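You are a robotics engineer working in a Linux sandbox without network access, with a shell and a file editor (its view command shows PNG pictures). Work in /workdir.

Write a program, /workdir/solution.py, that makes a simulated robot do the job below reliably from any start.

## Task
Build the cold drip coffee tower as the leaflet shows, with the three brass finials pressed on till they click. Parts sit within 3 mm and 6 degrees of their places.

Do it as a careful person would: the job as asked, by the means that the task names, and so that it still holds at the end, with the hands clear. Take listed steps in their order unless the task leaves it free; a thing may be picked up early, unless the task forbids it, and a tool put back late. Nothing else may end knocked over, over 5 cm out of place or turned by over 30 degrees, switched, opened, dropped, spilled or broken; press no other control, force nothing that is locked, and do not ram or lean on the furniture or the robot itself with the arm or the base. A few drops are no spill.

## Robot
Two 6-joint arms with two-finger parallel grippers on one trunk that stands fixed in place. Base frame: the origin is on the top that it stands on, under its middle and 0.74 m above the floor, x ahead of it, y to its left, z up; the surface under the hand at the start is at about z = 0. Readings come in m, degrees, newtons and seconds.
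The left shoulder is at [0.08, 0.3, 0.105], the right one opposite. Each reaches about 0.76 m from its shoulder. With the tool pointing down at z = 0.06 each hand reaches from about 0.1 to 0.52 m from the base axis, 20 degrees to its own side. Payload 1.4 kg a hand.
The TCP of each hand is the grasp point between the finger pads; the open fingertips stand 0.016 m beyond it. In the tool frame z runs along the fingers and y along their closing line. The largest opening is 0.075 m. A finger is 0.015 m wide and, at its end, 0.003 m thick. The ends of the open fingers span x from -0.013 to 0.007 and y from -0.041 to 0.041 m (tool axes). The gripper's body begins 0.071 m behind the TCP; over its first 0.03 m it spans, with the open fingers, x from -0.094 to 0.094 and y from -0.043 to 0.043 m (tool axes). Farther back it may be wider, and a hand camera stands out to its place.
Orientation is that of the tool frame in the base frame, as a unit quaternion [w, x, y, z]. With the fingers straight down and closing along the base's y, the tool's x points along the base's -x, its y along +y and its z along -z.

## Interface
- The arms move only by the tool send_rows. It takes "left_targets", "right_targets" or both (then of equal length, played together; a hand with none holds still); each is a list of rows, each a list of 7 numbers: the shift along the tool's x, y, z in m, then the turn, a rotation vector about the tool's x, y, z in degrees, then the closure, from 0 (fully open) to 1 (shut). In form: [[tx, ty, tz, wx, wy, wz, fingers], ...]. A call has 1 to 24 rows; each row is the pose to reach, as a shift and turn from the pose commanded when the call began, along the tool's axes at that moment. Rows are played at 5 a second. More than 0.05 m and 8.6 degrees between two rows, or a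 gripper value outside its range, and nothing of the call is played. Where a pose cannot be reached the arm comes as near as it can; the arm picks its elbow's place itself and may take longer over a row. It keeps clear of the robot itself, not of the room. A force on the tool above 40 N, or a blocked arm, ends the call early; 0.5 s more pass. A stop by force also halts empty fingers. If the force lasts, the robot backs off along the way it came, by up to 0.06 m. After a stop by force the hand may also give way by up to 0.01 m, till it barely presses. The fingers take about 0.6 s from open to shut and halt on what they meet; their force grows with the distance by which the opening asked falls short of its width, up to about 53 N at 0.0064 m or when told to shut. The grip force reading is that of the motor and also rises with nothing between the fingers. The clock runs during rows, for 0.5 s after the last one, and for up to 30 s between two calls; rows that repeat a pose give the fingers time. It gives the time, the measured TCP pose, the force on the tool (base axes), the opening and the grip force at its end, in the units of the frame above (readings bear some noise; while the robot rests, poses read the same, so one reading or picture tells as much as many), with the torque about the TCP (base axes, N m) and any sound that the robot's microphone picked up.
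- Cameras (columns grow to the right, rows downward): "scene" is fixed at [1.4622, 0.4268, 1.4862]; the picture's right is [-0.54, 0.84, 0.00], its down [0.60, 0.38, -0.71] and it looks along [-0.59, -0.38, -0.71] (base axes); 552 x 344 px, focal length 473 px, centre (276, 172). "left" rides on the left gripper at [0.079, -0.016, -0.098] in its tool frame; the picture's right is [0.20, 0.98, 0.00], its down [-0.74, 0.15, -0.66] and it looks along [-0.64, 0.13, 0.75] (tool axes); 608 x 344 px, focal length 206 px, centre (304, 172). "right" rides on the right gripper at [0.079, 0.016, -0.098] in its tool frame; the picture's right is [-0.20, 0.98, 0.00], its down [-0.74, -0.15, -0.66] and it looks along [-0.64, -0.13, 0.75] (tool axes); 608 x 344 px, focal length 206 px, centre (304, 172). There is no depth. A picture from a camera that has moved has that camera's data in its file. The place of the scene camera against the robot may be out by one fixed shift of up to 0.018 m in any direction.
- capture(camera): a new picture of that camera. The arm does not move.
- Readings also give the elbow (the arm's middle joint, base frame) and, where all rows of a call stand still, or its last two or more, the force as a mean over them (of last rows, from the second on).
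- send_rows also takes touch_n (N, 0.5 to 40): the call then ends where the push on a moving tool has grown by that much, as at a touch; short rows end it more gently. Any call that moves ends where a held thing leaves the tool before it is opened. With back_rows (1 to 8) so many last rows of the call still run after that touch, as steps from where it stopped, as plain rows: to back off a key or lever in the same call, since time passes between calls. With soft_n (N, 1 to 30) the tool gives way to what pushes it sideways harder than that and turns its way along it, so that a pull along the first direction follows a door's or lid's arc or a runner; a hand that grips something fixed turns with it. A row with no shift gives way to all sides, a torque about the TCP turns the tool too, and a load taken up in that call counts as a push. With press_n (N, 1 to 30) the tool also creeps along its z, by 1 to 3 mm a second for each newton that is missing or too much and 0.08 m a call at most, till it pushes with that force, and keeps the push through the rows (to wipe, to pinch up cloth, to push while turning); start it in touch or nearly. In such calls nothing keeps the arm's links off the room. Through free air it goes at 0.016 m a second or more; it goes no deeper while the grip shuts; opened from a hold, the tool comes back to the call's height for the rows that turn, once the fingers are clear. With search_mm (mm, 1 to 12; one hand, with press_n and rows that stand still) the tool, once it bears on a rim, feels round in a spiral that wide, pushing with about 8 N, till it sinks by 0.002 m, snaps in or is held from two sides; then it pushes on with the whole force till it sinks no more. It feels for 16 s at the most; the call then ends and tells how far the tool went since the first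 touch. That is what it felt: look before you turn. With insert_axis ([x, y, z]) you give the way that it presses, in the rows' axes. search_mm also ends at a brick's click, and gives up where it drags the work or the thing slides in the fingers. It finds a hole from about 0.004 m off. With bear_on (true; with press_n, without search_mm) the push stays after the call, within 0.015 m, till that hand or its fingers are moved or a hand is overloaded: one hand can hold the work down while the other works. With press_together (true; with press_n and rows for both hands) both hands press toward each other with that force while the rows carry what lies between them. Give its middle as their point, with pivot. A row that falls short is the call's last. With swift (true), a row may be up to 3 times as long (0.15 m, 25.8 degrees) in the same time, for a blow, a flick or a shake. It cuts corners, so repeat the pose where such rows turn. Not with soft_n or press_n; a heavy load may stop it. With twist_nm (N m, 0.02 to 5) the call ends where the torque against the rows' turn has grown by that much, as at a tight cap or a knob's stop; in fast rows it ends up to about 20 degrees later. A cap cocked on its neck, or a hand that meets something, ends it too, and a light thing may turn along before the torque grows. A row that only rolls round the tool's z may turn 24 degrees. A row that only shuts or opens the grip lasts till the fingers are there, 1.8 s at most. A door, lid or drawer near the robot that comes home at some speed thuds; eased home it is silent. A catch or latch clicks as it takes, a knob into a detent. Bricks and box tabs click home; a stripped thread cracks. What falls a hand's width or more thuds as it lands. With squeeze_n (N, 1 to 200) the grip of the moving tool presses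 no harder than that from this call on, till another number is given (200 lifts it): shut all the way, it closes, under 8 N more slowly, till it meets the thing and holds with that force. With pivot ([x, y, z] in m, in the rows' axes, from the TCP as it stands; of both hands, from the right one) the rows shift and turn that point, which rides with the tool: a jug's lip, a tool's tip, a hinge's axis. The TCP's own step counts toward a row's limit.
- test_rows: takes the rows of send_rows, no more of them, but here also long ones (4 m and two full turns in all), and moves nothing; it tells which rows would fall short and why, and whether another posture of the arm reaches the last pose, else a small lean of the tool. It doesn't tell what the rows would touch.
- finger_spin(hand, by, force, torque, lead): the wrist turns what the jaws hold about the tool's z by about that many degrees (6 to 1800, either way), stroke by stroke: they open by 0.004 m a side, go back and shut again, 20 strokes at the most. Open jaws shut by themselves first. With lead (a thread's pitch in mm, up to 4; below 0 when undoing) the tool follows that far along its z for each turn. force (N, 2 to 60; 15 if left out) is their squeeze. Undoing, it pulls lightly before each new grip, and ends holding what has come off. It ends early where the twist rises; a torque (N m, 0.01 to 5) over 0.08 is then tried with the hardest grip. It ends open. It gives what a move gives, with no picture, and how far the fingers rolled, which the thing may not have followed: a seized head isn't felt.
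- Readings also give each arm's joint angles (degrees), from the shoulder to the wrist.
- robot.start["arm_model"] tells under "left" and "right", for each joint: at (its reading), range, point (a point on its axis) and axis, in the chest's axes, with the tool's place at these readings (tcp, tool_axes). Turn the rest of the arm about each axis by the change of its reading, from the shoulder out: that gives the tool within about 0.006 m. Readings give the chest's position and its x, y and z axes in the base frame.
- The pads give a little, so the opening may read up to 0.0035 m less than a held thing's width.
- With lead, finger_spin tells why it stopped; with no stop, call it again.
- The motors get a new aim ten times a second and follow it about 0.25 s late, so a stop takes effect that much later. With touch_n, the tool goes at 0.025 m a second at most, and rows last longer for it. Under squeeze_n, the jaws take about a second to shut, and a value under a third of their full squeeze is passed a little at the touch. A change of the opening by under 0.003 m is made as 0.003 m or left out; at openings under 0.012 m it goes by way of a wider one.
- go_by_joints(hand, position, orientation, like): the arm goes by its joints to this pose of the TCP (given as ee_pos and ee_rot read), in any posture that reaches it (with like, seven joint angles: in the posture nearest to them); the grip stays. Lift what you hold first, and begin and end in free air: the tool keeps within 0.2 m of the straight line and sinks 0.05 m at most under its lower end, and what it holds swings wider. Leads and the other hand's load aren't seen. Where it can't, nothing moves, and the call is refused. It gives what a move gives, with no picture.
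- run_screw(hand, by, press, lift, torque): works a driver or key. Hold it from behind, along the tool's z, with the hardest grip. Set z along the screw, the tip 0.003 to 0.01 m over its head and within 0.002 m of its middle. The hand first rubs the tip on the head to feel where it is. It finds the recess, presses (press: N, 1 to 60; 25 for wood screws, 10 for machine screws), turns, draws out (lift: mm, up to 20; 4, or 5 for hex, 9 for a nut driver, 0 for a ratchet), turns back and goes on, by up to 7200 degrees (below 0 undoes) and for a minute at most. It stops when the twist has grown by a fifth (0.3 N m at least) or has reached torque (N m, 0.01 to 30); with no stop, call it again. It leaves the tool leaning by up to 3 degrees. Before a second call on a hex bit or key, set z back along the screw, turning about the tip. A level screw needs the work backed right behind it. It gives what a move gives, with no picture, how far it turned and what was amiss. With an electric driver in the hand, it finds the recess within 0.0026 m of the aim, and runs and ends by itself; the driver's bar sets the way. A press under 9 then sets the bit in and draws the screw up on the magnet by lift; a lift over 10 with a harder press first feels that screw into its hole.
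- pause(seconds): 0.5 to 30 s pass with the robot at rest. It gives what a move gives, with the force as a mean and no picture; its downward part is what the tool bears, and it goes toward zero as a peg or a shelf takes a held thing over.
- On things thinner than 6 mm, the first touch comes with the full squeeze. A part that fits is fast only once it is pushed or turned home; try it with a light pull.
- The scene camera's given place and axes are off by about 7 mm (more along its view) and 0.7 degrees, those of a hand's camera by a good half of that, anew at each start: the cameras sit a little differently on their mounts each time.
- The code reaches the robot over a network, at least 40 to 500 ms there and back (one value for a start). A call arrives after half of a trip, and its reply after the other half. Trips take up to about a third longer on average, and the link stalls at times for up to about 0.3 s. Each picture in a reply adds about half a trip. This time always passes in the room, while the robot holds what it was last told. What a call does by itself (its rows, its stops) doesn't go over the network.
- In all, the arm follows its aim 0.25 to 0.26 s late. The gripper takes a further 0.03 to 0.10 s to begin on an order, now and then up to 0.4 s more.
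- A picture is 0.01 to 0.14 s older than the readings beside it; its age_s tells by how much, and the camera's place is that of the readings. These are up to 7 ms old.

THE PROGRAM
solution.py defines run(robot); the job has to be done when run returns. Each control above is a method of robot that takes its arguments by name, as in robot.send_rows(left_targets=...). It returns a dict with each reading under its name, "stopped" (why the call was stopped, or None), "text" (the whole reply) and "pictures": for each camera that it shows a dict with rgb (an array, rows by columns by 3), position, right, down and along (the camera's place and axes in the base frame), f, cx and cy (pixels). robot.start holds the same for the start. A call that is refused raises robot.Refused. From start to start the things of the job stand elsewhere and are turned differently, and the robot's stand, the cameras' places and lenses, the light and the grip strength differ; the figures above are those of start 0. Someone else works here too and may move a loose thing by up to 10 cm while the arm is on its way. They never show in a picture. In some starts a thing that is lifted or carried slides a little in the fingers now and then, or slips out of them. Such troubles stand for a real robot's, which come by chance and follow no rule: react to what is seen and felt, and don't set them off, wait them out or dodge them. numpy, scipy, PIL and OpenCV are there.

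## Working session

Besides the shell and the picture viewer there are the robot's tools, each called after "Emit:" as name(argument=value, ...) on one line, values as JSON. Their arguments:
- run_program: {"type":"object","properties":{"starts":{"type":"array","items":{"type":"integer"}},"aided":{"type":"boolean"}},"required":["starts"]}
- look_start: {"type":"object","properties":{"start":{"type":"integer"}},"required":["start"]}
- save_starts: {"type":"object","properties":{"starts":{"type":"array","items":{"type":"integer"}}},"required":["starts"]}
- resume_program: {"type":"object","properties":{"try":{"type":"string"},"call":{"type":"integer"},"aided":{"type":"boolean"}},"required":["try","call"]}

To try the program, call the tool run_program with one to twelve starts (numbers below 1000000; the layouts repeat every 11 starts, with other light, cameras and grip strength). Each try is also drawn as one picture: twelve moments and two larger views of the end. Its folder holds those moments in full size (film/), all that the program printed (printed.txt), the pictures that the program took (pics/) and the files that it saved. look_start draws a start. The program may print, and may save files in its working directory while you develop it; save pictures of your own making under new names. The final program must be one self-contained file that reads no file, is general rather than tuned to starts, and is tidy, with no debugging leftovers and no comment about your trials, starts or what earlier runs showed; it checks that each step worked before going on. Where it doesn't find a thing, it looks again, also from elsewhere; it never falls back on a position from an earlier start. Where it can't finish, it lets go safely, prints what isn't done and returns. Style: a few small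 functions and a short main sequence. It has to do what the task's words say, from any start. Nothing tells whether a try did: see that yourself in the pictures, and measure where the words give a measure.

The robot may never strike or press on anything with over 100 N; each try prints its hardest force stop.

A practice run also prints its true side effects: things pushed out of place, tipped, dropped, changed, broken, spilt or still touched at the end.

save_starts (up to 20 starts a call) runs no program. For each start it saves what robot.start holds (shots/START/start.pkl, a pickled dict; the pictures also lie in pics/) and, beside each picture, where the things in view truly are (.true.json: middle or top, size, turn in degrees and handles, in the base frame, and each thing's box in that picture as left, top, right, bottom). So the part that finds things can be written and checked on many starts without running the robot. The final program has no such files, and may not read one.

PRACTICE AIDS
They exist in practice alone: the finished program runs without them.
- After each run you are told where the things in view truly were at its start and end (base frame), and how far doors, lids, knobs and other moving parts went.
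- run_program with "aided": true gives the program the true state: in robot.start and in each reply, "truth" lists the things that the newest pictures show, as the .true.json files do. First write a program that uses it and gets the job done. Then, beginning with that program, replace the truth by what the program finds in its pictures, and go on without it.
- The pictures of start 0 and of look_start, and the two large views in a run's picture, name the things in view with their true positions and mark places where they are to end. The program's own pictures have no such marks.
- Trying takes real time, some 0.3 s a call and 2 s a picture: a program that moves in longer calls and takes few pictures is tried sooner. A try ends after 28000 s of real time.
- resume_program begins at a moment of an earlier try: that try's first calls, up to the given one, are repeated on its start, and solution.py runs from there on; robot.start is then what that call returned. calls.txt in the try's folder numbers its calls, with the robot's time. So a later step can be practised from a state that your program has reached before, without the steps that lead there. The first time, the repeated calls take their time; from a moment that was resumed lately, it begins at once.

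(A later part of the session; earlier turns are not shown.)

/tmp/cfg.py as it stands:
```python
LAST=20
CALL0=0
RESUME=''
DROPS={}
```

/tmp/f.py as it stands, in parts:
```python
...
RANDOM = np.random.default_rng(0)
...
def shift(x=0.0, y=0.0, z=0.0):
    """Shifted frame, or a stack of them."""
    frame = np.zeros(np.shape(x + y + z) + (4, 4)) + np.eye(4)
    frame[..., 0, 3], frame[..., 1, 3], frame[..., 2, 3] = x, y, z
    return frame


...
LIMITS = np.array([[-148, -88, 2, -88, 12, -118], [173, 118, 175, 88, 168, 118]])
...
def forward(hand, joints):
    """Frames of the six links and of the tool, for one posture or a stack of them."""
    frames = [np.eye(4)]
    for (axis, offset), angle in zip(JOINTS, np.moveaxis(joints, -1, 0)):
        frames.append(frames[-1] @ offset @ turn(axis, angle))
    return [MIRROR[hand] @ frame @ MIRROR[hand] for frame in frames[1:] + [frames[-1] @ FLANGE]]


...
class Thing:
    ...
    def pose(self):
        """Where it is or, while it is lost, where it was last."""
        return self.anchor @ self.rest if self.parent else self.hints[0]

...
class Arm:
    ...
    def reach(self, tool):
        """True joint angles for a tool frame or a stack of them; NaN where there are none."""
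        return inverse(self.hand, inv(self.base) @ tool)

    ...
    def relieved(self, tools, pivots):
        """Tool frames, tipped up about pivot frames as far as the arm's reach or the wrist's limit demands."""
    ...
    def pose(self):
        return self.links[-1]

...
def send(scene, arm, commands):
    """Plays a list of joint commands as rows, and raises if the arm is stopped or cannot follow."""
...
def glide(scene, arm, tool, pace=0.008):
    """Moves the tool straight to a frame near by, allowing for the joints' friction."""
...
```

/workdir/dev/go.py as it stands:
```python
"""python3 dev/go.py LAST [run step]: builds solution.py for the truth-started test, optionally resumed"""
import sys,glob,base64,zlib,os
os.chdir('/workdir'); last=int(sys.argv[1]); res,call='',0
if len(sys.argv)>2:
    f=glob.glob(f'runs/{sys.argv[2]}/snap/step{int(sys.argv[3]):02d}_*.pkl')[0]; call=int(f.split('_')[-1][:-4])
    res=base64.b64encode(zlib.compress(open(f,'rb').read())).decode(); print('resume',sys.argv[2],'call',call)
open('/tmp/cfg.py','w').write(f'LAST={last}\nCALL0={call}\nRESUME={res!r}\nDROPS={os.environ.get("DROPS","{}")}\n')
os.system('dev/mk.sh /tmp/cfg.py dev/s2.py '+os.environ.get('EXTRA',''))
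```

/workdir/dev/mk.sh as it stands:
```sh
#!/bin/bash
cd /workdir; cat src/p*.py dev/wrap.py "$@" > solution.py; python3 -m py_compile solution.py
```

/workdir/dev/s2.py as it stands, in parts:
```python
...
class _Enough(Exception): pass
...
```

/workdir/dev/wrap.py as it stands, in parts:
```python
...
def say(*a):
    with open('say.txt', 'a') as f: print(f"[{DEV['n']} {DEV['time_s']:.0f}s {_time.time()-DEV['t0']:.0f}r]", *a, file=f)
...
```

```bash
cd /workdir; cat > /tmp/ex4.py <<'EOF'
def insert(scene,part,seat,spin):
    arm=scene.worker; np.set_printoptions(precision=1)
    def rep(tag): say(tag,'cmd',arm.command,'lag',arm.command-arm.joints,'tcp lag',1000*(forward('right',arm.command)[6]-forward('right',arm.joints)[6])[:3,3],arm.reply['right_ft_force'],arm.reply['time_s'])
    glide(scene,arm,shift(z=0.003)@arm.pose); rep('up')
    c0=arm.command.copy(); goal=seat.pose@shift(z=seat.depth+0.016)@spin
    tool=arm.relieved(goal@inv(part.pose)@arm.pose,goal); c1=c0+arm.reach(tool)-arm.true_joints
    c1=np.clip(c1,LIMITS[0]+0.1,LIMITS[1]-0.1)
    for n in (24,12,6,3):
        for a,b in ((c0,c1),(c1,c0)):
            send(scene,arm,np.linspace(a,b,n+1)[1:]); rep(f'move {n}')
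            for k in range(3): send(scene,arm,[b]); rep('   wait')
    for k in range(8):
        d=RANDOM.normal(0,0.0012,3); glide(scene,arm,shift(*d)@arm.pose); rep('tiny')
        send(scene,arm,[arm.command]*2); rep('   wait')
    raise _Enough()
EOF
EXTRA=/tmp/ex4.py python3 dev/go.py 20 049_start100 19
```

```text
resume 049_start100 call 884
```

Emit:
resume_program(try="049_start100", call=884)

```text
start 100: the program ran to its end; ended at 1973 s after 197 calls; force stops 0; side effects: tower needle is still touched; picture: runs/050_start100/film.png
truly, at the start (base frame, m): tower base middle [0.219, -0.272, 0.012], turned 81.0 degrees; drip dish middle [0.428, -0.171, 0.008], turned 99.0 degrees; small carafe middle [0.303, -0.104, 0.044], turned 74.0 degrees; white funnel middle [0.204, -0.096, 0.012], turned 115.0 degrees; pale post middle [0.241, -0.617, 0.091], turned 99.0 degrees; dark post middle [0.249, -0.667, 0.091], turned 99.0 degrees; pale post middle [0.191, -0.625, 0.091], turned 99.0 degrees; dark post middle [0.199, -0.675, 0.091], turned 99.0 degrees; pale post middle [0.142, -0.633, 0.091], turned 99.0 degrees; dark post middle [0.15, -0.683, 0.091], turned 99.0 degrees; tower shelf middle [0.403, -0.516, 0.006], turned 101.0 degrees; tower shelf middle [0.165, -0.475, 0.006], turned 93.0 degrees; coffee cylinder middle [0.436, 0.003, 0.048], turned 103.0 degrees; steel filter middle [0.335, 0.007, 0.031], turned 76.0 degrees; red spreader middle [0.189, 0.018, 0.01], turned 89.0 degrees; water globe middle [0.397, 0.11, 0.049], turned 104.0 degrees
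truly, at the end (base frame, m): tower base middle [0.254, -0.258, 0.012], turned 59.0 degrees; drip dish middle [0.268, -0.266, 0.027], turned 90.0 degrees; small carafe middle [0.268, -0.267, 0.066], turned 44.0 degrees; pale post middle [0.211, -0.232, 0.093], turned 166.0 degrees; dark post middle [0.267, -0.335, 0.23], turned -106.0 degrees; pale post middle [0.328, -0.235, 0.093], turned 164.0 degrees; dark post middle [0.329, -0.235, 0.23], turned -121.0 degrees; pale post middle [0.267, -0.335, 0.093], turned -105.0 degrees; dark post middle [0.211, -0.231, 0.23], turned -92.0 degrees; tower shelf middle [0.268, -0.284, 0.282], turned 178.0 degrees; tower shelf middle [0.254, -0.258, 0.155], turned 58.0 degrees; coffee cylinder middle [0.269, -0.268, 0.189], turned 71.0 degrees; steel filter middle [0.27, -0.267, 0.196], turned 46.0 degrees; red spreader middle [0.269, -0.268, 0.239], turned 29.0 degrees; water globe middle [0.27, -0.267, 0.321], turned 59.0 degrees; globe lid middle [0.269, -0.267, 0.372], turned -1.0 degrees
needle: out of reach
needle: out of reach
needle: out of reach
enough
cpu 9 real 862
```

```bash
cd /workdir; cut -c1-220 runs/050_start100/say.txt
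```

```text
[884 0s 680r] STEP needle
[886 1630s 683r] choose needle [85.      1.1959  0.3394] [ 0.1177 -0.6913  0.0039] 3
[890 1640s 687r] pick [ nan 0.66] [  1.4  -0.   42.7  12.4  -5.3 -11.5]
[893 1643s 689r] pick [ nan 0.85] [ 3.7  0.7 13.9  2.8  0.1 -4.1]
[898 1649s 691r] closed 0.0187 [ 0.4 -1.5 -2.2 -4.1  0.4  6.3]
[900 1653s 693r] rise 29.4 0.8 [0.7, 0.5, -3.1]
[902 1655s 694r] lifted 0.0187 0.64 [ 1.4  0.1 -0.3  0.   5.  -2.1]
[907 1669s 705r] hover [ nan 0.66 0.79 0.43] [  7.4   4.9 133.5] 4.6 sd [0.8 3.5 1.7] lag [ 0.8  0.3 -0.7  0.2  0.6  0.5]
[908 1672s 706r] up cmd [ 72.2 -12.1  28.2  87.5 164.7  21.8] lag [ 0.3 -0.4 -0.5 -0.7  0.7 -0.4] tcp lag [-1.2 -4.5  3.6] [2.4, 0.4, 1.2] 1672.2
[909 1678s 709r] move 24 cmd [ 72.9 -23.1  45.4  79.8 164.4  27. ] lag [-2.2 -1.8  2.6 -4.4 -2.1 -2.8] tcp lag [ 0.5 -2.5  2.3] [1.1, -0.3, -2.6] 1677.9
[910 1679s 709r]    wait cmd [ 72.9 -23.1  45.4  79.8 164.4  27. ] lag [-2.3 -1.7  2.9 -5.1 -2.2 -2.8] tcp lag [ 1.1 -0.   2.8] [-0.5, 0.0, 1.6] 1678.9
[911 1680s 710r]    wait cmd [ 72.9 -23.1  45.4  79.8 164.4  27. ] lag [-2.3 -1.7  2.9 -5.1 -2.2 -2.8] tcp lag [ 1.1 -0.   2.8] [-0.3, -0.3, 3.1] 1679.9
[912 1681s 710r]    wait cmd [ 72.9 -23.1  45.4  79.8 164.4  27. ] lag [-2.3 -1.7  2.9 -5.1 -2.2 -2.8] tcp lag [ 1.1 -0.   2.8] [-0.3, -0.1, 2.5] 1681.0
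[913 1687s 713r] move 24 cmd [ 72.2 -12.1  28.2  87.5 164.7  21.8] lag [-0.2  1.  -2.7  1.8 -0.2  1. ] tcp lag [-0.7 -1.8  1.2] [-0.2, 0.6, -5.0] 1686.7
[914 1688s 714r]    wait cmd [ 72.2 -12.1  28.2  87.5 164.7  21.8] lag [-0.2  0.8 -2.2  1.6 -0.2  0.9] tcp lag [-0.6 -1.6  0.7] [0.3, 0.2, -3.6] 1687.7
[915 1689s 714r]    wait cmd [ 72.2 -12.1  28.2  87.5 164.7  21.8] lag [-0.2  0.8 -2.2  1.6 -0.2  0.9] tcp lag [-0.6 -1.6  0.7] [0.7, 0.7, -4.7] 1688.8
[916 1690s 714r]    wait cmd [ 72.2 -12.1  28.2  87.5 164.7  21.8] lag [-0.2  0.8 -2.1  1.6 -0.2  0.9] tcp lag [-0.6 -1.3  0.4] [-0.1, -0.1, -3.4] 1689.8
[917 1693s 716r] move 12 cmd [ 72.9 -23.1  45.4  79.8 164.4  27. ] lag [-1.2  0.6 -2.1  1.5 -1.8 -0.1] tcp lag [-1.  -2.4  1.3] [0.0, 2.0, -3.1] 1693.2
[918 1694s 717r]    wait cmd [ 72.9 -23.1  45.4  79.8 164.4  27. ] lag [-0.8 -0.3  0.8 -2.9 -0.4 -1.4] tcp lag [1.3 1.4 4. ] [-0.3, 0.0, 2.9] 1694.2
[919 1695s 717r]    wait cmd [ 72.9 -23.1  45.4  79.8 164.4  27. ] lag [-0.8 -0.3  0.8 -2.8 -0.6 -1.4] tcp lag [1.2 1.8 3.7] [-0.8, -1.0, 3.2] 1695.2
[920 1696s 718r]    wait cmd [ 72.9 -23.1  45.4  79.8 164.4  27. ] lag [-0.8 -0.3  0.8 -2.8 -0.6 -1.4] tcp lag [1.2 1.8 3.7] [1.2, 0.0, 2.4] 1696.3
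[921 1700s 719r] move 12 cmd [ 72.2 -12.1  28.2  87.5 164.7  21.8] lag [-0.1  0.2  0.5 -0.7  0.4  0.3] tcp lag [1.4 3.  0.4] [-0.7, -1.6, 2.6] 1699.5
[922 1700s 720r]    wait cmd [ 72.2 -12.1  28.2  87.5 164.7  21.8] lag [-0.1  0.2  0.1 -0.7  0.2  0.2] tcp lag [1.  2.3 1.1] [1.0, -0.9, 1.5] 1700.5
[923 1702s 720r]    wait cmd [ 72.2 -12.1  28.2  87.5 164.7  21.8] lag [-0.1  0.2  0.1 -0.7  0.2  0.2] tcp lag [1.  2.3 1.1] [0.2, -1.5, 1.6] 1701.5
[924 1703s 721r]    wait cmd [ 72.2 -12.1  28.2  87.5 164.7  21.8] lag [-0.1  0.2  0.1 -0.7  0.2  0.2] tcp lag [1.  2.3 1.1] [0.2, -0.6, 1.8] 1702.6
[925 1705s 723r] move 6 cmd [ 72.9 -23.1  45.4  79.8 164.4  27. ] lag [ 0.8  2.  -1.5  5.1  0.4  1.1] tcp lag [ 1.   6.4 -8.7] [-1.2, -1.1, 0.3] 1704.6
[926 1706s 725r]    wait cmd [ 72.9 -23.1  45.4  79.8 164.4  27. ] lag [ 0.1  1.  -2.7  2.2 -0.4  0.7] tcp lag [-1.3 -1.6  2. ] [-0.2, 0.7, -6.1] 1705.6
[927 1707s 725r]    wait cmd [ 72.9 -23.1  45.4  79.8 164.4  27. ] lag [ 0.5  1.  -2.3  1.7  0.2  0.7] tcp lag [-0.8 -0.4  2.3] [-0.4, 0.4, -3.6] 1706.6
[928 1708s 725r]    wait cmd [ 72.9 -23.1  45.4  79.8 164.4  27. ] lag [ 0.5  1.  -2.1  1.7  0.2  0.7] tcp lag [-0.7  0.2  1.7] [-0.1, 1.1, -4.3] 1707.7
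[929 1710s 726r] move 6 cmd [ 72.2 -12.1  28.2  87.5 164.7  21.8] lag [ 0.8 -1.   0.8 -1.7  1.3  0.6] tcp lag [-1.2 -3.1  4. ] [1.7, 0.6, 2.2] 1709.7
[930 1711s 727r]    wait cmd [ 72.2 -12.1  28.2  87.5 164.7  21.8] lag [ 0.5 -0.9  2.1 -2.4  1.2 -0.2] tcp lag [0.8 1.  2.3] [0.5, -0.7, 2.4] 1710.8
[931 1712s 727r]    wait cmd [ 72.2 -12.1  28.2  87.5 164.7  21.8] lag [ 0.2 -0.9  1.7 -2.4  0.4 -0.2] tcp lag [0.4 1.2 2.6] [0.9, -0.5, 3.3] 1711.8
[932 1713s 728r]    wait cmd [ 72.2 -12.1  28.2  87.5 164.7  21.8] lag [ 0.2 -0.9  1.7 -2.4  0.4 -0.2] tcp lag [0.4 1.2 2.6] [1.5, -0.3, 2.9] 1712.9
[933 1714s 730r] move 3 cmd [ 72.9 -23.1  45.4  79.8 164.4  27. ] lag [ 1.6  1.7 -1.3  5.   1.2  0.9] tcp lag [ 0.4  4.9 -8.5] [-1.6, -0.1, -0.9] 1714.4
[934 1715s 731r]    wait cmd [ 72.9 -23.1  45.4  79.8 164.4  27. ] lag [ 1.8  0.8 -2.5  1.9  1.2  1.1] tcp lag [-2.  -1.2  3.3] [-1.4, 0.8, -6.4] 1715.4
[935 1716s 733r]    wait cmd [ 72.9 -23.1  45.4  79.8 164.4  27. ] lag [ 1.7  0.5 -2.3  1.7  1.4  1.1] tcp lag [-2.4 -3.4  3.6] [1.0, 1.4, -6.2] 1716.4
[936 1718s 734r]    wait cmd [ 72.9 -23.1  45.4  79.8 164.4  27. ] lag [ 2.2  0.4 -1.8  1.7  1.9  1.1] tcp lag [-2.3 -2.5  2.5] [-0.7, 0.5, -4.1] 1717.5
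[937 1719s 734r] move 3 cmd [ 72.2 -12.1  28.2  87.5 164.7  21.8] lag [ 0.7 -0.7  0.1 -0.5  1.4  1.5] tcp lag [-1.5 -4.4  2.8] [0.7, 0.3, -0.6] 1719.1
[938 1720s 735r]    wait cmd [ 72.2 -12.1  28.2  87.5 164.7  21.8] lag [ 1.3  0.6 -0.1  0.1  2.   0.9] tcp lag [0.8 3.4 0.6] [0.8, -1.0, 2.2] 1720.2
[939 1721s 735r]    wait cmd [ 72.2 -12.1  28.2  87.5 164.7  21.8] lag [ 0.9  0.5 -0.4  0.1  1.2  0.9] tcp lag [0.4 2.8 0.9] [1.7, -1.2, 2.1] 1721.2
[940 1722s 736r]    wait cmd [ 72.2 -12.1  28.2  87.5 164.7  21.8] lag [ 0.9  0.5 -0.4  0.1  1.1  0.9] tcp lag [0.4 3.1 0.8] [0.8, 0.1, 1.1] 1722.2
[941 1723s 736r] tiny cmd [ 71.3 -13.6  30.8  85.1 163.6  20.7] lag [-0.5 -0.1 -0.4 -0.9 -0.7 -0.2] tcp lag [-0.  -0.6  2.6] [-1.3, -0.3, -5.9] 1723.2
[942 1724s 737r]    wait cmd [ 71.3 -13.6  30.8  85.1 163.6  20.7] lag [-0.5 -0.3  0.  -0.9 -0.7 -0.2] tcp lag [-0.1 -0.9  1.9] [-1.9, -0.3, -6.0] 1724.5
[942 1724s 737r] TROUBLE needle out of reach 
[949 1746s 750r] hover [nan 0.7 0.8 0.7] [  2.7  -5.6 124.5] 9.4 sd [0.6 2.5 0.7] lag [-2.3  0.8 -1.5  1.2 -2.3 -1.4]
[950 1749s 751r] up cmd [-45.1 -14.7  29.6  86.6  18.  -28.7] lag [-1.1 -1.4  2.2 -2.4 -2.  -0.5] tcp lag [-1.6  2.4  3.6] [0.6, 0.9, 2.4] 1748.8
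[951 1754s 753r] move 24 cmd [-47.8 -15.6  36.4  83.1  14.  -24.7] lag [ 0.5 -0.9  1.8 -3.1  0.5  1.2] tcp lag [ 1.8 -1.2  2.5] [-1.1, -1.5, 1.0] 1754.4
[952 1756s 754r]    wait cmd [-47.8 -15.6  36.4  83.1  14.  -24.7] lag [ 0.5 -0.8  1.3 -2.3  0.5  0.8] tcp lag [ 0.7 -0.1  2.1] [-0.3, 0.2, -3.6] 1755.6
[953 1757s 754r]    wait cmd [-47.8 -15.6  36.4  83.1  14.  -24.7] lag [ 0.5 -0.8  1.3 -2.3  0.5  0.8] tcp lag [ 0.7 -0.1  2.1] [-0.4, 0.0, -3.0] 1756.6
[954 1758s 755r]    wait cmd [-47.8 -15.6  36.4  83.1  14.  -24.7] lag [ 0.5 -0.8  1.3 -2.3  0.5  0.8] tcp lag [ 0.7 -0.1  2.1] [-0.6, -0.4, -3.1] 1757.7
[955 1763s 758r] move 24 cmd [-45.1 -14.7  29.6  86.6  18.  -28.7] lag [-0.8  1.  -2.6  2.3 -0.7 -1.4] tcp lag [-2.2  1.   0.7] [0.7, -0.7, -4.7] 1763.3
[956 1764s 758r]    wait cmd [-45.1 -14.7  29.6  86.6  18.  -28.7] lag [-0.7  1.  -2.5  2.3 -0.8 -1.4] tcp lag [-2.1  1.4  0.4] [0.4, -0.5, -3.9] 1764.3
[957 1765s 758r]    wait cmd [-45.1 -14.7  29.6  86.6  18.  -28.7] lag [-0.7  1.  -2.5  2.3 -0.8 -1.4] tcp lag [-2.1  1.4  0.4] [0.7, -0.1, -4.0] 1765.3
[958 1766s 759r]    wait cmd [-45.1 -14.7  29.6  86.6  18.  -28.7] lag [-0.7  1.  -2.5  2.3 -0.8 -1.4] tcp lag [-2.1  1.4  0.4] [-0.5, -0.5, -3.5] 1766.4
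[959 1770s 760r] move 12 cmd [-47.8 -15.6  36.4  83.1  14.  -24.7] lag [-0.7 -0.8  1.1 -1.  -0.9  0.1] tcp lag [-1.3  1.   1. ] [1.2, 0.6, -0.6] 1769.6
[960 1771s 761r]    wait cmd [-47.8 -15.6  36.4  83.1  14.  -24.7] lag [-0.7 -0.6  1.1 -1.3 -0.9  0. ] tcp lag [-0.  -0.4  1.4] [-0.7, 0.0, 1.5] 1770.6
[961 1772s 761r]    wait cmd [-47.8 -15.6  36.4  83.1  14.  -24.7] lag [-0.7 -0.6  1.1 -1.3 -0.9  0. ] tcp lag [-0.  -0.4  1.4] [-1.5, -0.2, 1.5] 1771.6
[962 1773s 762r]    wait cmd [-47.8 -15.6  36.4  83.1  14.  -24.7] lag [-0.7 -0.6  1.1 -1.3 -0.9  0. ] tcp lag [-0.  -0.4  1.4] [-1.2, -0.7, 2.0] 1772.7
[963 1776s 764r] move 12 cmd [-45.1 -14.7  29.6  86.6  18.  -28.7] lag [ 0.5  1.4 -2.4  0.8  0.5 -0.4] tcp lag [ 1.5 -1.5  2.3] [-0.7, -0.7, -0.1] 1776.1
[964 1777s 764r]    wait cmd [-45.1 -14.7  29.6  86.6  18.  -28.7] lag [ 0.4  1.3 -2.6  0.8  0.6 -0.4] tcp lag [ 0.7 -1.1  2.9] [0.1, -0.9, -5.0] 1777.1
[965 1778s 764r]    wait cmd [-45.1 -14.7  29.6  86.6  18.  -28.7] lag [ 0.4  1.3 -2.6  0.8  0.5 -0.4] tcp lag [ 0.6 -0.8  2.9] [0.1, -1.2, -6.2] 1778.2
[966 1779s 765r]    wait cmd [-45.1 -14.7  29.6  86.6  18.  -28.7] lag [ 0.4  1.3 -2.5  0.8  0.5 -0.4] tcp lag [ 0.9 -1.1  2.7] [-0.2, -0.2, -4.2] 1779.2
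[967 1781s 766r] move 6 cmd [-47.8 -15.6  36.4  83.1  14.  -24.7] lag [-0.5  0.2 -0.8  0.8 -0.7 -1. ] tcp lag [-1.2  0.9  0.9] [0.6, -0.6, -5.3] 1781.4
[968 1782s 766r]    wait cmd [-47.8 -15.6  36.4  83.1  14.  -24.7] lag [-0.6  0.1 -0.7  1.1 -0.8 -1.3] tcp lag [-1.7  1.2  0.2] [0.5, 0.1, -3.5] 1782.4
[969 1783s 767r]    wait cmd [-47.8 -15.6  36.4  83.1  14.  -24.7] lag [-0.6  0.1 -0.7  1.1 -0.8 -1.3] tcp lag [-1.7  1.2  0.2] [-0.8, -0.7, -3.0] 1783.4
[970 1784s 767r]    wait cmd [-47.8 -15.6  36.4  83.1  14.  -24.7] lag [-0.6  0.1 -0.7  1.1 -0.8 -1.3] tcp lag [-1.7  1.2  0.2] [0.6, -0.1, -3.0] 1784.4
[971 1786s 768r] move 6 cmd [-45.1 -14.7  29.6  86.6  18.  -28.7] lag [-2.1  2.3 -4.   3.1 -2.  -2.6] tcp lag [ 1.2 -3.3  1.6] [-0.6, -0.3, -3.6] 1786.4
[972 1788s 769r]    wait cmd [-45.1 -14.7  29.6  86.6  18.  -28.7] lag [-1.8  1.  -2.   1.8 -1.8 -1.4] tcp lag [-0.7 -0.8  0.8] [-0.1, -1.1, 2.2] 1787.5
[973 1788s 770r]    wait cmd [-45.1 -14.7  29.6  86.6  18.  -28.7] lag [-1.8  1.  -2.   1.8 -1.8 -1.4] tcp lag [-0.7 -0.8  0.8] [0.8, -0.5, 1.7] 1788.5
[974 1790s 770r]    wait cmd [-45.1 -14.7  29.6  86.6  18.  -28.7] lag [-1.7  1.  -2.   1.8 -1.8 -1.4] tcp lag [-0.8 -0.5  0.8] [0.2, 0.4, 1.2] 1789.6
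[975 1791s 771r] move 3 cmd [-47.8 -15.6  36.4  83.1  14.  -24.7] lag [-0.  -0.5  1.3 -3.2 -0.8  1.5] tcp lag [ 1.7 -0.3  4.4] [0.1, -1.5, 0.4] 1791.0
[976 1792s 771r]    wait cmd [-47.8 -15.6  36.4  83.1  14.  -24.7] lag [ 0.1 -0.6  1.3 -2.8 -0.8  1. ] tcp lag [1.  0.6 3.8] [-0.6, -0.7, -0.5] 1792.0
[977 1793s 772r]    wait cmd [-47.8 -15.6  36.4  83.1  14.  -24.7] lag [ 0.1 -0.6  1.3 -2.8 -0.8  1. ] tcp lag [1.  0.6 3.8] [0.6, 0.6, 0.1] 1793.0
[978 1794s 772r]    wait cmd [-47.8 -15.6  36.4  83.1  14.  -24.7] lag [ 0.1 -0.6  1.3 -2.8 -0.8  1. ] tcp lag [1.  0.6 3.8] [-0.5, -0.4, -1.7] 1794.0
[979 1795s 773r] move 3 cmd [-45.1 -14.7  29.6  86.6  18.  -28.7] lag [ 1.7 -1.3  2.7 -1.9  1.3  0.1] tcp lag [ 0.5  1.  -0.9] [-1.0, -1.5, -2.3] 1795.4
[980 1796s 773r]    wait cmd [-45.1 -14.7  29.6  86.6  18.  -28.7] lag [ 1.2 -1.   2.1 -1.6  1.   0.1] tcp lag [ 0.6  0.3 -0.4] [-0.7, -1.4, -1.3] 1796.4
[981 1798s 774r]    wait cmd [-45.1 -14.7  29.6  86.6  18.  -28.7] lag [ 1.2 -1.   2.1 -1.6  1.   0.1] tcp lag [ 0.6  0.3 -0.4] [0.0, -0.3, -0.8] 1797.5
[982 1798s 774r]    wait cmd [-45.1 -14.7  29.6  86.6  18.  -28.7] lag [ 1.2 -1.   2.1 -1.6  1.   0.2] tcp lag [ 0.5  0.4 -0.4] [0.0, -0.7, -2.6] 1798.5
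[982 1798s 774r] TROUBLE needle out of reach 
[990 1823s 789r] hover [nan 0.5 0.9 0.8] [ -4.    2.9 142.2] 13.8 sd [2.1 2.9 0.8] lag [-0.1 -0.4  0.6 -1.3 -0.4 -0.1]
[991 1826s 790r] up cmd [ 74.7 -16.3  32.5  81.3 165.2  23.1] lag [ 0.9  1.1 -2.9  2.6  1.   2. ] tcp lag [-1.4 -2.2  0.9] [0.5, 0.5, -4.1] 1825.9
[992 1832s 793r] move 24 cmd [ 53.2 -12.7  28.5  85.8 140.9  16.2] lag [ 0.3 -0.3  0.7 -0.2  0.4  0.4] tcp lag [ 0.1  0.3 -0.8] [-1.3, 1.7, -3.1] 1831.6
[993 1833s 794r]    wait cmd [ 53.2 -12.7  28.5  85.8 140.9  16.2] lag [ 0.3 -0.8  0.6 -0.3  0.3  0.3] tcp lag [-2.3 -2.6  0.9] [-0.4, 0.4, -3.1] 1832.7
[994 1834s 794r]    wait cmd [ 53.2 -12.7  28.5  85.8 140.9  16.2] lag [ 0.3 -0.8  0.6 -0.3  0.3  0.3] tcp lag [-2.3 -2.6  0.9] [0.4, 1.1, -2.6] 1833.7
[995 1835s 795r]    wait cmd [ 53.2 -12.7  28.5  85.8 140.9  16.2] lag [ 0.3 -0.8  0.6 -0.3  0.3  0.3] tcp lag [-2.3 -2.6  0.9] [0.8, 0.7, -2.7] 1834.7
[996 1840s 798r] move 24 cmd [ 74.7 -16.3  32.5  81.3 165.2  23.1] lag [-1.7 -1.1  0.9 -2.9 -1.5 -1.6] tcp lag [ 0.1 -4.3  4.4] [2.2, 0.0, -1.2] 1840.5
[997 1842s 799r]    wait cmd [ 74.7 -16.3  32.5  81.3 165.2  23.1] lag [-1.7 -0.5  1.  -3.  -1.2 -1.6] tcp lag [ 1.4 -0.2  3.9] [0.6, -0.9, 1.8] 1841.5
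[998 1843s 799r]    wait cmd [ 74.7 -16.3  32.5  81.3 165.2  23.1] lag [-1.7 -0.5  1.  -3.  -1.2 -1.6] tcp lag [ 1.4 -0.2  3.9] [0.4, -0.1, 0.8] 1842.7
[999 1844s 800r]    wait cmd [ 74.7 -16.3  32.5  81.3 165.2  23.1] lag [-1.7 -0.5  1.  -3.  -1.2 -1.6] tcp lag [ 1.4 -0.2  3.9] [0.8, -0.2, 2.3] 1843.7
[1000 1847s 801r] move 12 cmd [ 53.2 -12.7  28.5  85.8 140.9  16.2] lag [ 0.2 -0.6 -0.   0.2  0.2  0.8] tcp lag [-2.9 -3.   0.9] [-0.9, 1.6, -2.9] 1847.2
[1001 1848s 802r]    wait cmd [ 53.2 -12.7  28.5  85.8 140.9  16.2] lag [ 0.2 -0.6  0.1  0.   0.2  0.6] tcp lag [-2.5 -2.7  1.2] [0.3, 0.0, -2.9] 1848.2
[1002 1849s 802r]    wait cmd [ 53.2 -12.7  28.5  85.8 140.9  16.2] lag [ 0.2 -0.6  0.1 -0.1  0.2  0.6] tcp lag [-2.5 -2.6  1.5] [0.3, 1.2, -3.4] 1849.2
[1003 1850s 803r]    wait cmd [ 53.2 -12.7  28.5  85.8 140.9  16.2] lag [ 0.2 -0.6  0.1 -0.2  0.2  0.6] tcp lag [-2.4 -2.5  1.8] [0.8, 0.4, -3.4] 1850.3
[1004 1854s 804r] move 12 cmd [ 74.7 -16.3  32.5  81.3 165.2  23.1] lag [ 1.8 -1.1  2.1 -3.3  1.6 -0.5] tcp lag [-0.2  2.5  4.1] [-1.2, -0.8, 1.5] 1853.5
[1005 1855s 805r]    wait cmd [ 74.7 -16.3  32.5  81.3 165.2  23.1] lag [ 1.7 -0.9  1.6 -2.7  1.6 -0.5] tcp lag [-0.4  1.4  3.7] [-0.2, -0.3, 0.8] 1854.6
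[1006 1856s 805r]    wait cmd [ 74.7 -16.3  32.5  81.3 165.2  23.1] lag [ 1.8 -0.9  1.6 -2.7  1.6 -0.5] tcp lag [-0.5  1.7  3.7] [-0.4, 0.7, 0.6] 1855.6
[1007 1857s 806r]    wait cmd [ 74.7 -16.3  32.5  81.3 165.2  23.1] lag [ 1.8 -0.9  1.6 -2.6  1.6 -0.5] tcp lag [-0.5  1.6  3.5] [-0.2, 0.1, 1.5] 1856.6
[1008 1859s 807r] move 6 cmd [ 53.2 -12.7  28.5  85.8 140.9  16.2] lag [-1.8 -0.2  1.  -0.7 -1.1  0.6] tcp lag [ 2.5 -0.1 -1. ] [-0.3, -1.5, -0.4] 1858.7
[1009 1860s 807r]    wait cmd [ 53.2 -12.7  28.5  85.8 140.9  16.2] lag [-1.9 -1.   1.1 -1.  -1.3 -0.3] tcp lag [-0.5 -4.9  1.1] [1.3, -0.7, -3.1] 1859.7
[1010 1861s 808r]    wait cmd [ 53.2 -12.7  28.5  85.8 140.9  16.2] lag [-1.9 -1.   1.1 -1.3 -1.3 -0.3] tcp lag [-0.2 -4.5  2. ] [2.0, -0.3, -3.0] 1860.7
[1011 1862s 808r]    wait cmd [ 53.2 -12.7  28.5  85.8 140.9  16.2] lag [-1.9 -1.   1.1 -1.3 -1.3 -0.3] tcp lag [-0.2 -4.5  2. ] [0.8, 0.8, -2.0] 1861.7
[1012 1864s 809r] move 6 cmd [ 74.7 -16.3  32.5  81.3 165.2  23.1] lag [-0.7 -0.7  1.8 -3.1 -0.5 -2.3] tcp lag [1.2 1.5 2.6] [-2.4, -0.2, 0.3] 1863.7
[1013 1865s 809r]    wait cmd [ 74.7 -16.3  32.5  81.3 165.2  23.1] lag [-0.7 -0.6  1.8 -3.8 -0.7 -1.3] tcp lag [1.6 4.3 4.2] [-1.1, -0.1, -0.8] 1864.7
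[1014 1866s 810r]    wait cmd [ 74.7 -16.3  32.5  81.3 165.2  23.1] lag [-0.8 -0.9  1.2 -2.7 -0.7 -1.2] tcp lag [ 0.3 -1.3  3.5] [-0.1, 0.0, 0.5] 1865.7
[1015 1867s 810r]    wait cmd [ 74.7 -16.3  32.5  81.3 165.2  23.1] lag [-0.8 -0.9  1.2 -2.7 -0.7 -1.2] tcp lag [ 0.3 -1.3  3.5] [0.0, 0.1, 2.2] 1866.8
[1016 1868s 811r] move 3 cmd [ 53.2 -12.7  28.5  85.8 140.9  16.2] lag [-0.5  0.5 -0.9  0.4 -0.1  1. ] tcp lag [ 0.7 -0.1  0.6] [-1.6, 1.6, 0.1] 1868.2
[1017 1869s 811r]    wait cmd [ 53.2 -12.7  28.5  85.8 140.9  16.2] lag [-1.  -0.3 -0.8  0.6 -0.8  0.8] tcp lag [-2.6 -4.7  1.2] [1.3, -0.2, -4.7] 1869.3
[1018 1870s 812r]    wait cmd [ 53.2 -12.7  28.5  85.8 140.9  16.2] lag [-1.  -0.5 -0.1  0.7 -0.8  0.3] tcp lag [-2.4 -4.7 -1. ] [0.5, -0.7, -2.6] 1870.4
[1019 1871s 812r]    wait cmd [ 53.2 -12.7  28.5  85.8 140.9  16.2] lag [-1.  -0.5 -0.1 -0.2 -0.8  0.3] tcp lag [-1.6 -3.7  1.7] [1.5, -0.8, -2.8] 1871.4
[1020 1873s 813r] move 3 cmd [ 74.7 -16.3  32.5  81.3 165.2  23.1] lag [-2.6 -0.4  0.1 -2.5 -2.2 -1.9] tcp lag [ 1.1 -2.9  4.2] [-0.7, -0.2, 0.0] 1873.0
[1021 1874s 814r]    wait cmd [ 74.7 -16.3  32.5  81.3 165.2  23.1] lag [-2.4 -0.2  0.6 -3.1 -2.4 -2.1] tcp lag [1.7 1.9 4. ] [-1.0, -0.3, 0.6] 1874.1
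[1022 1875s 814r]    wait cmd [ 74.7 -16.3  32.5  81.3 165.2  23.1] lag [-2.4 -0.2  0.2 -3.1 -2.4 -1.4] tcp lag [1.4 1.1 5. ] [-1.7, -0.3, 1.2] 1875.1
[1023 1876s 814r]    wait cmd [ 74.7 -16.3  32.5  81.3 165.2  23.1] lag [-2.4 -0.2  0.1 -2.3 -2.4 -1.4] tcp lag [ 1.2 -0.1  3.6] [-1.2, 0.6, -0.1] 1876.2
[1023 1876s 814r] TROUBLE needle out of reach 
[1031 1900s 828r] hover [nan 0.7 0.9 0.2] [ -6.4 -17.1 124.9] 5.6 sd [4.4 4.9 1.3] lag [-1.  -0.8  1.6 -2.  -1.   0.1]
[1032 1904s 829r] up cmd [-31.8 -16.5  32.   79.4  35.1 -18.3] lag [-1.2  0.5 -1.  -0.3 -1.2 -0. ] tcp lag [ 0.2 -0.5  3.8] [0.4, 1.1, 1.2] 1903.7
[1033 1909s 832r] move 24 cmd [-33.9  -8.4  24.2  85.   31.9 -18.9] lag [-0.  -1.3  1.4 -1.2 -0.5 -0.2] tcp lag [-3.7  3.5  2.4] [1.6, 0.7, -1.4] 1909.3
[1034 1910s 833r]    wait cmd [-33.9  -8.4  24.2  85.   31.9 -18.9] lag [-0.1 -0.8  1.8 -1.7 -0.4 -0.2] tcp lag [ 1.1 -0.3  1.4] [0.3, 0.2, 0.5] 1910.4
[1035 1911s 833r]    wait cmd [-33.9  -8.4  24.2  85.   31.9 -18.9] lag [-0.1 -0.8  1.8 -1.7 -0.4 -0.2] tcp lag [ 1.1 -0.3  1.4] [0.8, 0.8, -0.1] 1911.4
[1036 1912s 834r]    wait cmd [-33.9  -8.4  24.2  85.   31.9 -18.9] lag [-0.1 -0.8  1.8 -1.7 -0.4 -0.2] tcp lag [ 1.1 -0.3  1.4] [0.3, 0.6, -0.1] 1912.4
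[1037 1918s 836r] move 24 cmd [-31.8 -16.5  32.   79.4  35.1 -18.3] lag [ 1.  -0.3  0.4 -1.   1.1 -0. ] tcp lag [0.  0.4 2.4] [-0.1, -0.2, -0.9] 1918.1
[1038 1919s 837r]    wait cmd [-31.8 -16.5  32.   79.4  35.1 -18.3] lag [ 1.1 -0.3  0.4 -1.   1.1 -0. ] tcp lag [-0.   0.7  2.4] [0.7, -0.5, -0.6] 1919.1
[1039 1920s 837r]    wait cmd [-31.8 -16.5  32.   79.4  35.1 -18.3] lag [ 1.1 -0.3  0.4 -1.   1.1 -0. ] tcp lag [-0.   0.7  2.4] [-0.1, -0.4, 0.1] 1920.1
[1040 1921s 838r]    wait cmd [-31.8 -16.5  32.   79.4  35.1 -18.3] lag [ 1.1 -0.3  0.4 -1.   1.1 -0. ] tcp lag [-0.   0.7  2.4] [0.9, 0.1, -1.2] 1921.2
[1041 1924s 839r] move 12 cmd [-33.9  -8.4  24.2  85.   31.9 -18.9] lag [ 0.7  0.2 -0.3 -0.7  0.5 -0.1] tcp lag [1.4 0.2 2.1] [-0.4, 0.0, 0.8] 1924.4
[1042 1926s 840r]    wait cmd [-33.9  -8.4  24.2  85.   31.9 -18.9] lag [ 0.6  0.1 -0.4 -0.7  0.4 -0.1] tcp lag [0.5 0.8 2.7] [0.1, 0.4, -3.5] 1925.5
[1043 1926s 840r]    wait cmd [-33.9  -8.4  24.2  85.   31.9 -18.9] lag [ 0.6  0.1 -0.4 -0.7  0.4 -0.1] tcp lag [0.5 0.8 2.7] [0.6, 0.1, -3.7] 1926.5
[1044 1928s 841r]    wait cmd [-33.9  -8.4  24.2  85.   31.9 -18.9] lag [ 0.6  0.1 -0.4 -0.7  0.4 -0.1] tcp lag [0.5 0.8 2.7] [-0.4, 1.0, -3.1] 1927.5
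[1045 1931s 842r] move 12 cmd [-31.8 -16.5  32.   79.4  35.1 -18.3] lag [ 0.1 -0.  -0.6 -0.6  0.2 -0. ] tcp lag [-1.4  0.8  4.1] [0.2, -0.9, -5.4] 1930.7
[1046 1932s 843r]    wait cmd [-31.8 -16.5  32.   79.4  35.1 -18.3] lag [ 0.2 -0.  -0.5 -0.6  0.3 -0. ] tcp lag [-1.1  0.7  3.7] [-0.9, -1.0, -4.1] 1931.7
[1047 1933s 843r]    wait cmd [-31.8 -16.5  32.   79.4  35.1 -18.3] lag [ 0.2 -0.  -0.5 -0.6  0.3 -0. ] tcp lag [-1.1  0.7  3.7] [0.3, -0.1, -3.1] 1932.8
[1048 1934s 843r]    wait cmd [-31.8 -16.5  32.   79.4  35.1 -18.3] lag [ 0.2 -0.  -0.4 -0.6  0.3 -0. ] tcp lag [-0.8  0.5  3.4] [0.4, 0.1, -3.9] 1933.8
[1049 1936s 844r] move 6 cmd [-33.9  -8.4  24.2  85.   31.9 -18.9] lag [ 1.6  1.8 -3.1  0.6  1.2  0.4] tcp lag [3.1 0.7 2.9] [1.2, 0.9, 1.4] 1936.0
[1050 1937s 845r]    wait cmd [-33.9  -8.4  24.2  85.   31.9 -18.9] lag [ 1.3  1.6 -3.4  1.   1.   0.2] tcp lag [0.6 1.8 3.2] [-0.2, 0.1, -1.9] 1937.0
[1051 1938s 845r]    wait cmd [-33.9  -8.4  24.2  85.   31.9 -18.9] lag [ 1.3  1.6 -3.4  1.   1.   0.2] tcp lag [0.6 1.8 3.2] [1.2, -0.3, -2.4] 1938.0
[1052 1939s 846r]    wait cmd [-33.9  -8.4  24.2  85.   31.9 -18.9] lag [ 1.3  1.6 -3.4  1.   1.   0.2] tcp lag [0.6 1.8 3.2] [0.1, 0.4, -2.5] 1939.0
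[1053 1941s 847r] move 6 cmd [-31.8 -16.5  32.   79.4  35.1 -18.3] lag [ 2.4 -1.   1.9 -2.3  2.7  0.6] tcp lag [1.1 0.1 2.5] [-1.5, -1.2, 0.5] 1941.1
[1054 1942s 847r]    wait cmd [-31.8 -16.5  32.   79.4  35.1 -18.3] lag [ 2.4 -1.   1.9 -2.3  2.5  0.6] tcp lag [0.9 0.7 2.5] [-0.6, -1.0, 0.6] 1942.2
[1055 1943s 848r]    wait cmd [-31.8 -16.5  32.   79.4  35.1 -18.3] lag [ 2.4 -1.   1.8 -2.3  2.5  0.6] tcp lag [0.6 0.9 2.8] [-0.8, -1.7, 0.0] 1943.2
[1056 1944s 848r]    wait cmd [-31.8 -16.5  32.   79.4  35.1 -18.3] lag [ 2.4 -1.   1.8 -2.3  2.5  0.6] tcp lag [0.6 0.9 2.8] [-0.8, -1.8, 1.6] 1944.3
[1057 1946s 849r] move 3 cmd [-33.9  -8.4  24.2  85.   31.9 -18.9] lag [ 0.1  0.9 -1.6  0.3 -0.3 -0.3] tcp lag [1.1 0.2 2. ] [1.2, 2.6, 0.3] 1945.9
[1058 1947s 850r]    wait cmd [-33.9  -8.4  24.2  85.   31.9 -18.9] lag [ 0.2  0.8 -1.6  0.2 -0.  -0.3] tcp lag [0.8 0.1 2.3] [-0.3, 0.3, 2.6] 1946.9
[1059 1948s 850r]    wait cmd [-33.9  -8.4  24.2  85.   31.9 -18.9] lag [ 0.2  0.8 -1.6  0.2 -0.  -0.3] tcp lag [0.8 0.1 2.3] [-0.6, 0.7, 1.1] 1948.0
[1060 1949s 851r]    wait cmd [-33.9  -8.4  24.2  85.   31.9 -18.9] lag [ 0.2  0.8 -1.6  0.2 -0.  -0.3] tcp lag [0.8 0.1 2.3] [0.6, 0.8, 2.8] 1949.0
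[1061 1950s 851r] move 3 cmd [-31.8 -16.5  32.   79.4  35.1 -18.3] lag [-0.7 -0.9  1.6 -1.6 -0.7 -0. ] tcp lag [-0.4  0.1  2. ] [0.5, 0.3, -1.6] 1950.5
[1062 1952s 852r]    wait cmd [-31.8 -16.5  32.   79.4  35.1 -18.3] lag [-0.8 -0.7  1.5 -1.6 -0.8 -0.1] tcp lag [ 0.6 -0.7  2. ] [-1.1, -1.2, 0.2] 1951.6
[1063 1953s 852r]    wait cmd [-31.8 -16.5  32.   79.4  35.1 -18.3] lag [-0.8 -0.7  1.5 -1.6 -0.8 -0.1] tcp lag [ 0.6 -0.7  2. ] [-0.4, -0.9, 0.1] 1952.6
[1064 1954s 853r]    wait cmd [-31.8 -16.5  32.   79.4  35.1 -18.3] lag [-0.8 -0.7  1.5 -1.6 -0.8 -0.1] tcp lag [ 0.6 -0.7  2. ] [-0.7, -1.6, 0.8] 1953.7
[1065 1955s 853r] tiny cmd [-26.4 -19.3  37.2  75.3  40.3 -16.4] lag [-3.   0.5 -1.   0.5 -3.7 -0.6] tcp lag [-0.7  0.3  1.2] [0.0, 0.1, 0.3] 1954.7
[1066 1956s 854r]    wait cmd [-26.4 -19.3  37.2  75.3  40.3 -16.4] lag [-3.2  0.2 -1.   0.5 -3.7 -0.5] tcp lag [-2.7  0.7  1.9] [1.2, 2.0, -2.6] 1956.0
[1067 1957s 854r] tiny cmd [-30.1 -19.6  37.6  76.4  36.6 -17.7] lag [-2.3  0.2 -0.6  0.2 -2.  -0.8] tcp lag [-0.4 -1.9  1.7] [0.2, -1.4, 1.0] 1957.2
[1068 1958s 855r]    wait cmd [-30.1 -19.6  37.6  76.4  36.6 -17.7] lag [-2.6  0.2 -0.6  0.2 -2.6 -0.8] tcp lag [-0.7 -1.2  1.8] [-1.0, -0.8, -0.5] 1958.4
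[1069 1959s 855r] tiny cmd [-32.1 -19.1  36.8  77.2  34.7 -18.4] lag [-3.1  0.  -0.3 -0.  -2.9 -0.7] tcp lag [-1.  -1.6  1.7] [-0.1, -0.8, -2.8] 1959.4
[1070 1961s 856r]    wait cmd [-32.1 -19.1  36.8  77.2  34.7 -18.4] lag [-3.2  0.  -0.3  0.1 -2.9 -0.7] tcp lag [-1.  -1.8  1.4] [0.1, -0.8, -0.2] 1960.7
[1071 1962s 856r] tiny cmd [-35.4 -17.5  34.3  79.1  31.5 -19.8] lag [-2.1  0.4 -0.8  0.  -1.9 -0.9] tcp lag [ 0.6 -2.3  2.3] [-0.8, -1.4, 2.0] 1962.1
[1072 1963s 857r]    wait cmd [-35.4 -17.5  34.3  79.1  31.5 -19.8] lag [-2.   0.5 -1.1  0.2 -2.1 -0.9] tcp lag [-0.  -1.2  2.5] [0.6, 0.1, -1.3] 1963.3
[1073 1964s 858r] tiny cmd [-32.9 -18.1  35.1  77.9  34.  -18.6] lag [-0.2 -0.9  1.7 -1.9 -0.4  0.2] tcp lag [0.1 0.5 1.9] [0.9, -1.7, -3.6] 1964.4
[1074 1966s 858r]    wait cmd [-32.9 -18.1  35.1  77.9  34.  -18.6] lag [-0.1 -0.9  1.7 -1.9 -0.3  0.2] tcp lag [0.2 0.5 1.9] [0.2, -0.9, -0.3] 1965.7
[1075 1967s 859r] tiny cmd [-35.5 -18.6  36.5  78.   31.4 -19.9] lag [ 0.6  0.2 -0.7 -0.5  1.  -0.3] tcp lag [ 0.  -0.7  3.3] [-0.3, -1.3, 1.3] 1966.7
[1076 1968s 859r]    wait cmd [-35.5 -18.6  36.5  78.   31.4 -19.9] lag [ 0.7  0.2 -0.7 -0.5  0.9 -0.3] tcp lag [-0.1 -0.1  3.3] [-0.5, -0.3, -1.1] 1968.0
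[1077 1969s 860r] tiny cmd [-37.5 -16.1  31.4  81.4  29.5 -20.9] lag [ 1.9 -0.3  0.1 -1.6  2.2  0.4] tcp lag [0.3 0.3 3.8] [2.1, 1.0, 2.2] 1969.0
[1078 1970s 860r]    wait cmd [-37.5 -16.1  31.4  81.4  29.5 -20.9] lag [ 1.8  0.3 -0.4 -1.6  2.1  0.3] tcp lag [ 2.6 -1.7  4.3] [-0.4, 0.7, 1.1] 1970.2
[1079 1971s 861r] tiny cmd [-36.6 -16.2  31.5  80.8  30.4 -20.3] lag [-0.4  0.5 -1.4  0.8 -0.8 -0.7] tcp lag [-1.9  1.7  1.4] [-0.1, -1.2, -2.6] 1971.3
[1080 1972s 861r]    wait cmd [-36.6 -16.2  31.5  80.8  30.4 -20.3] lag [ 0.4  0.2 -0.4 -0.4  0.1 -0.2] tcp lag [0.1 0.7 2. ] [1.0, -0.5, 0.7] 1972.5
```

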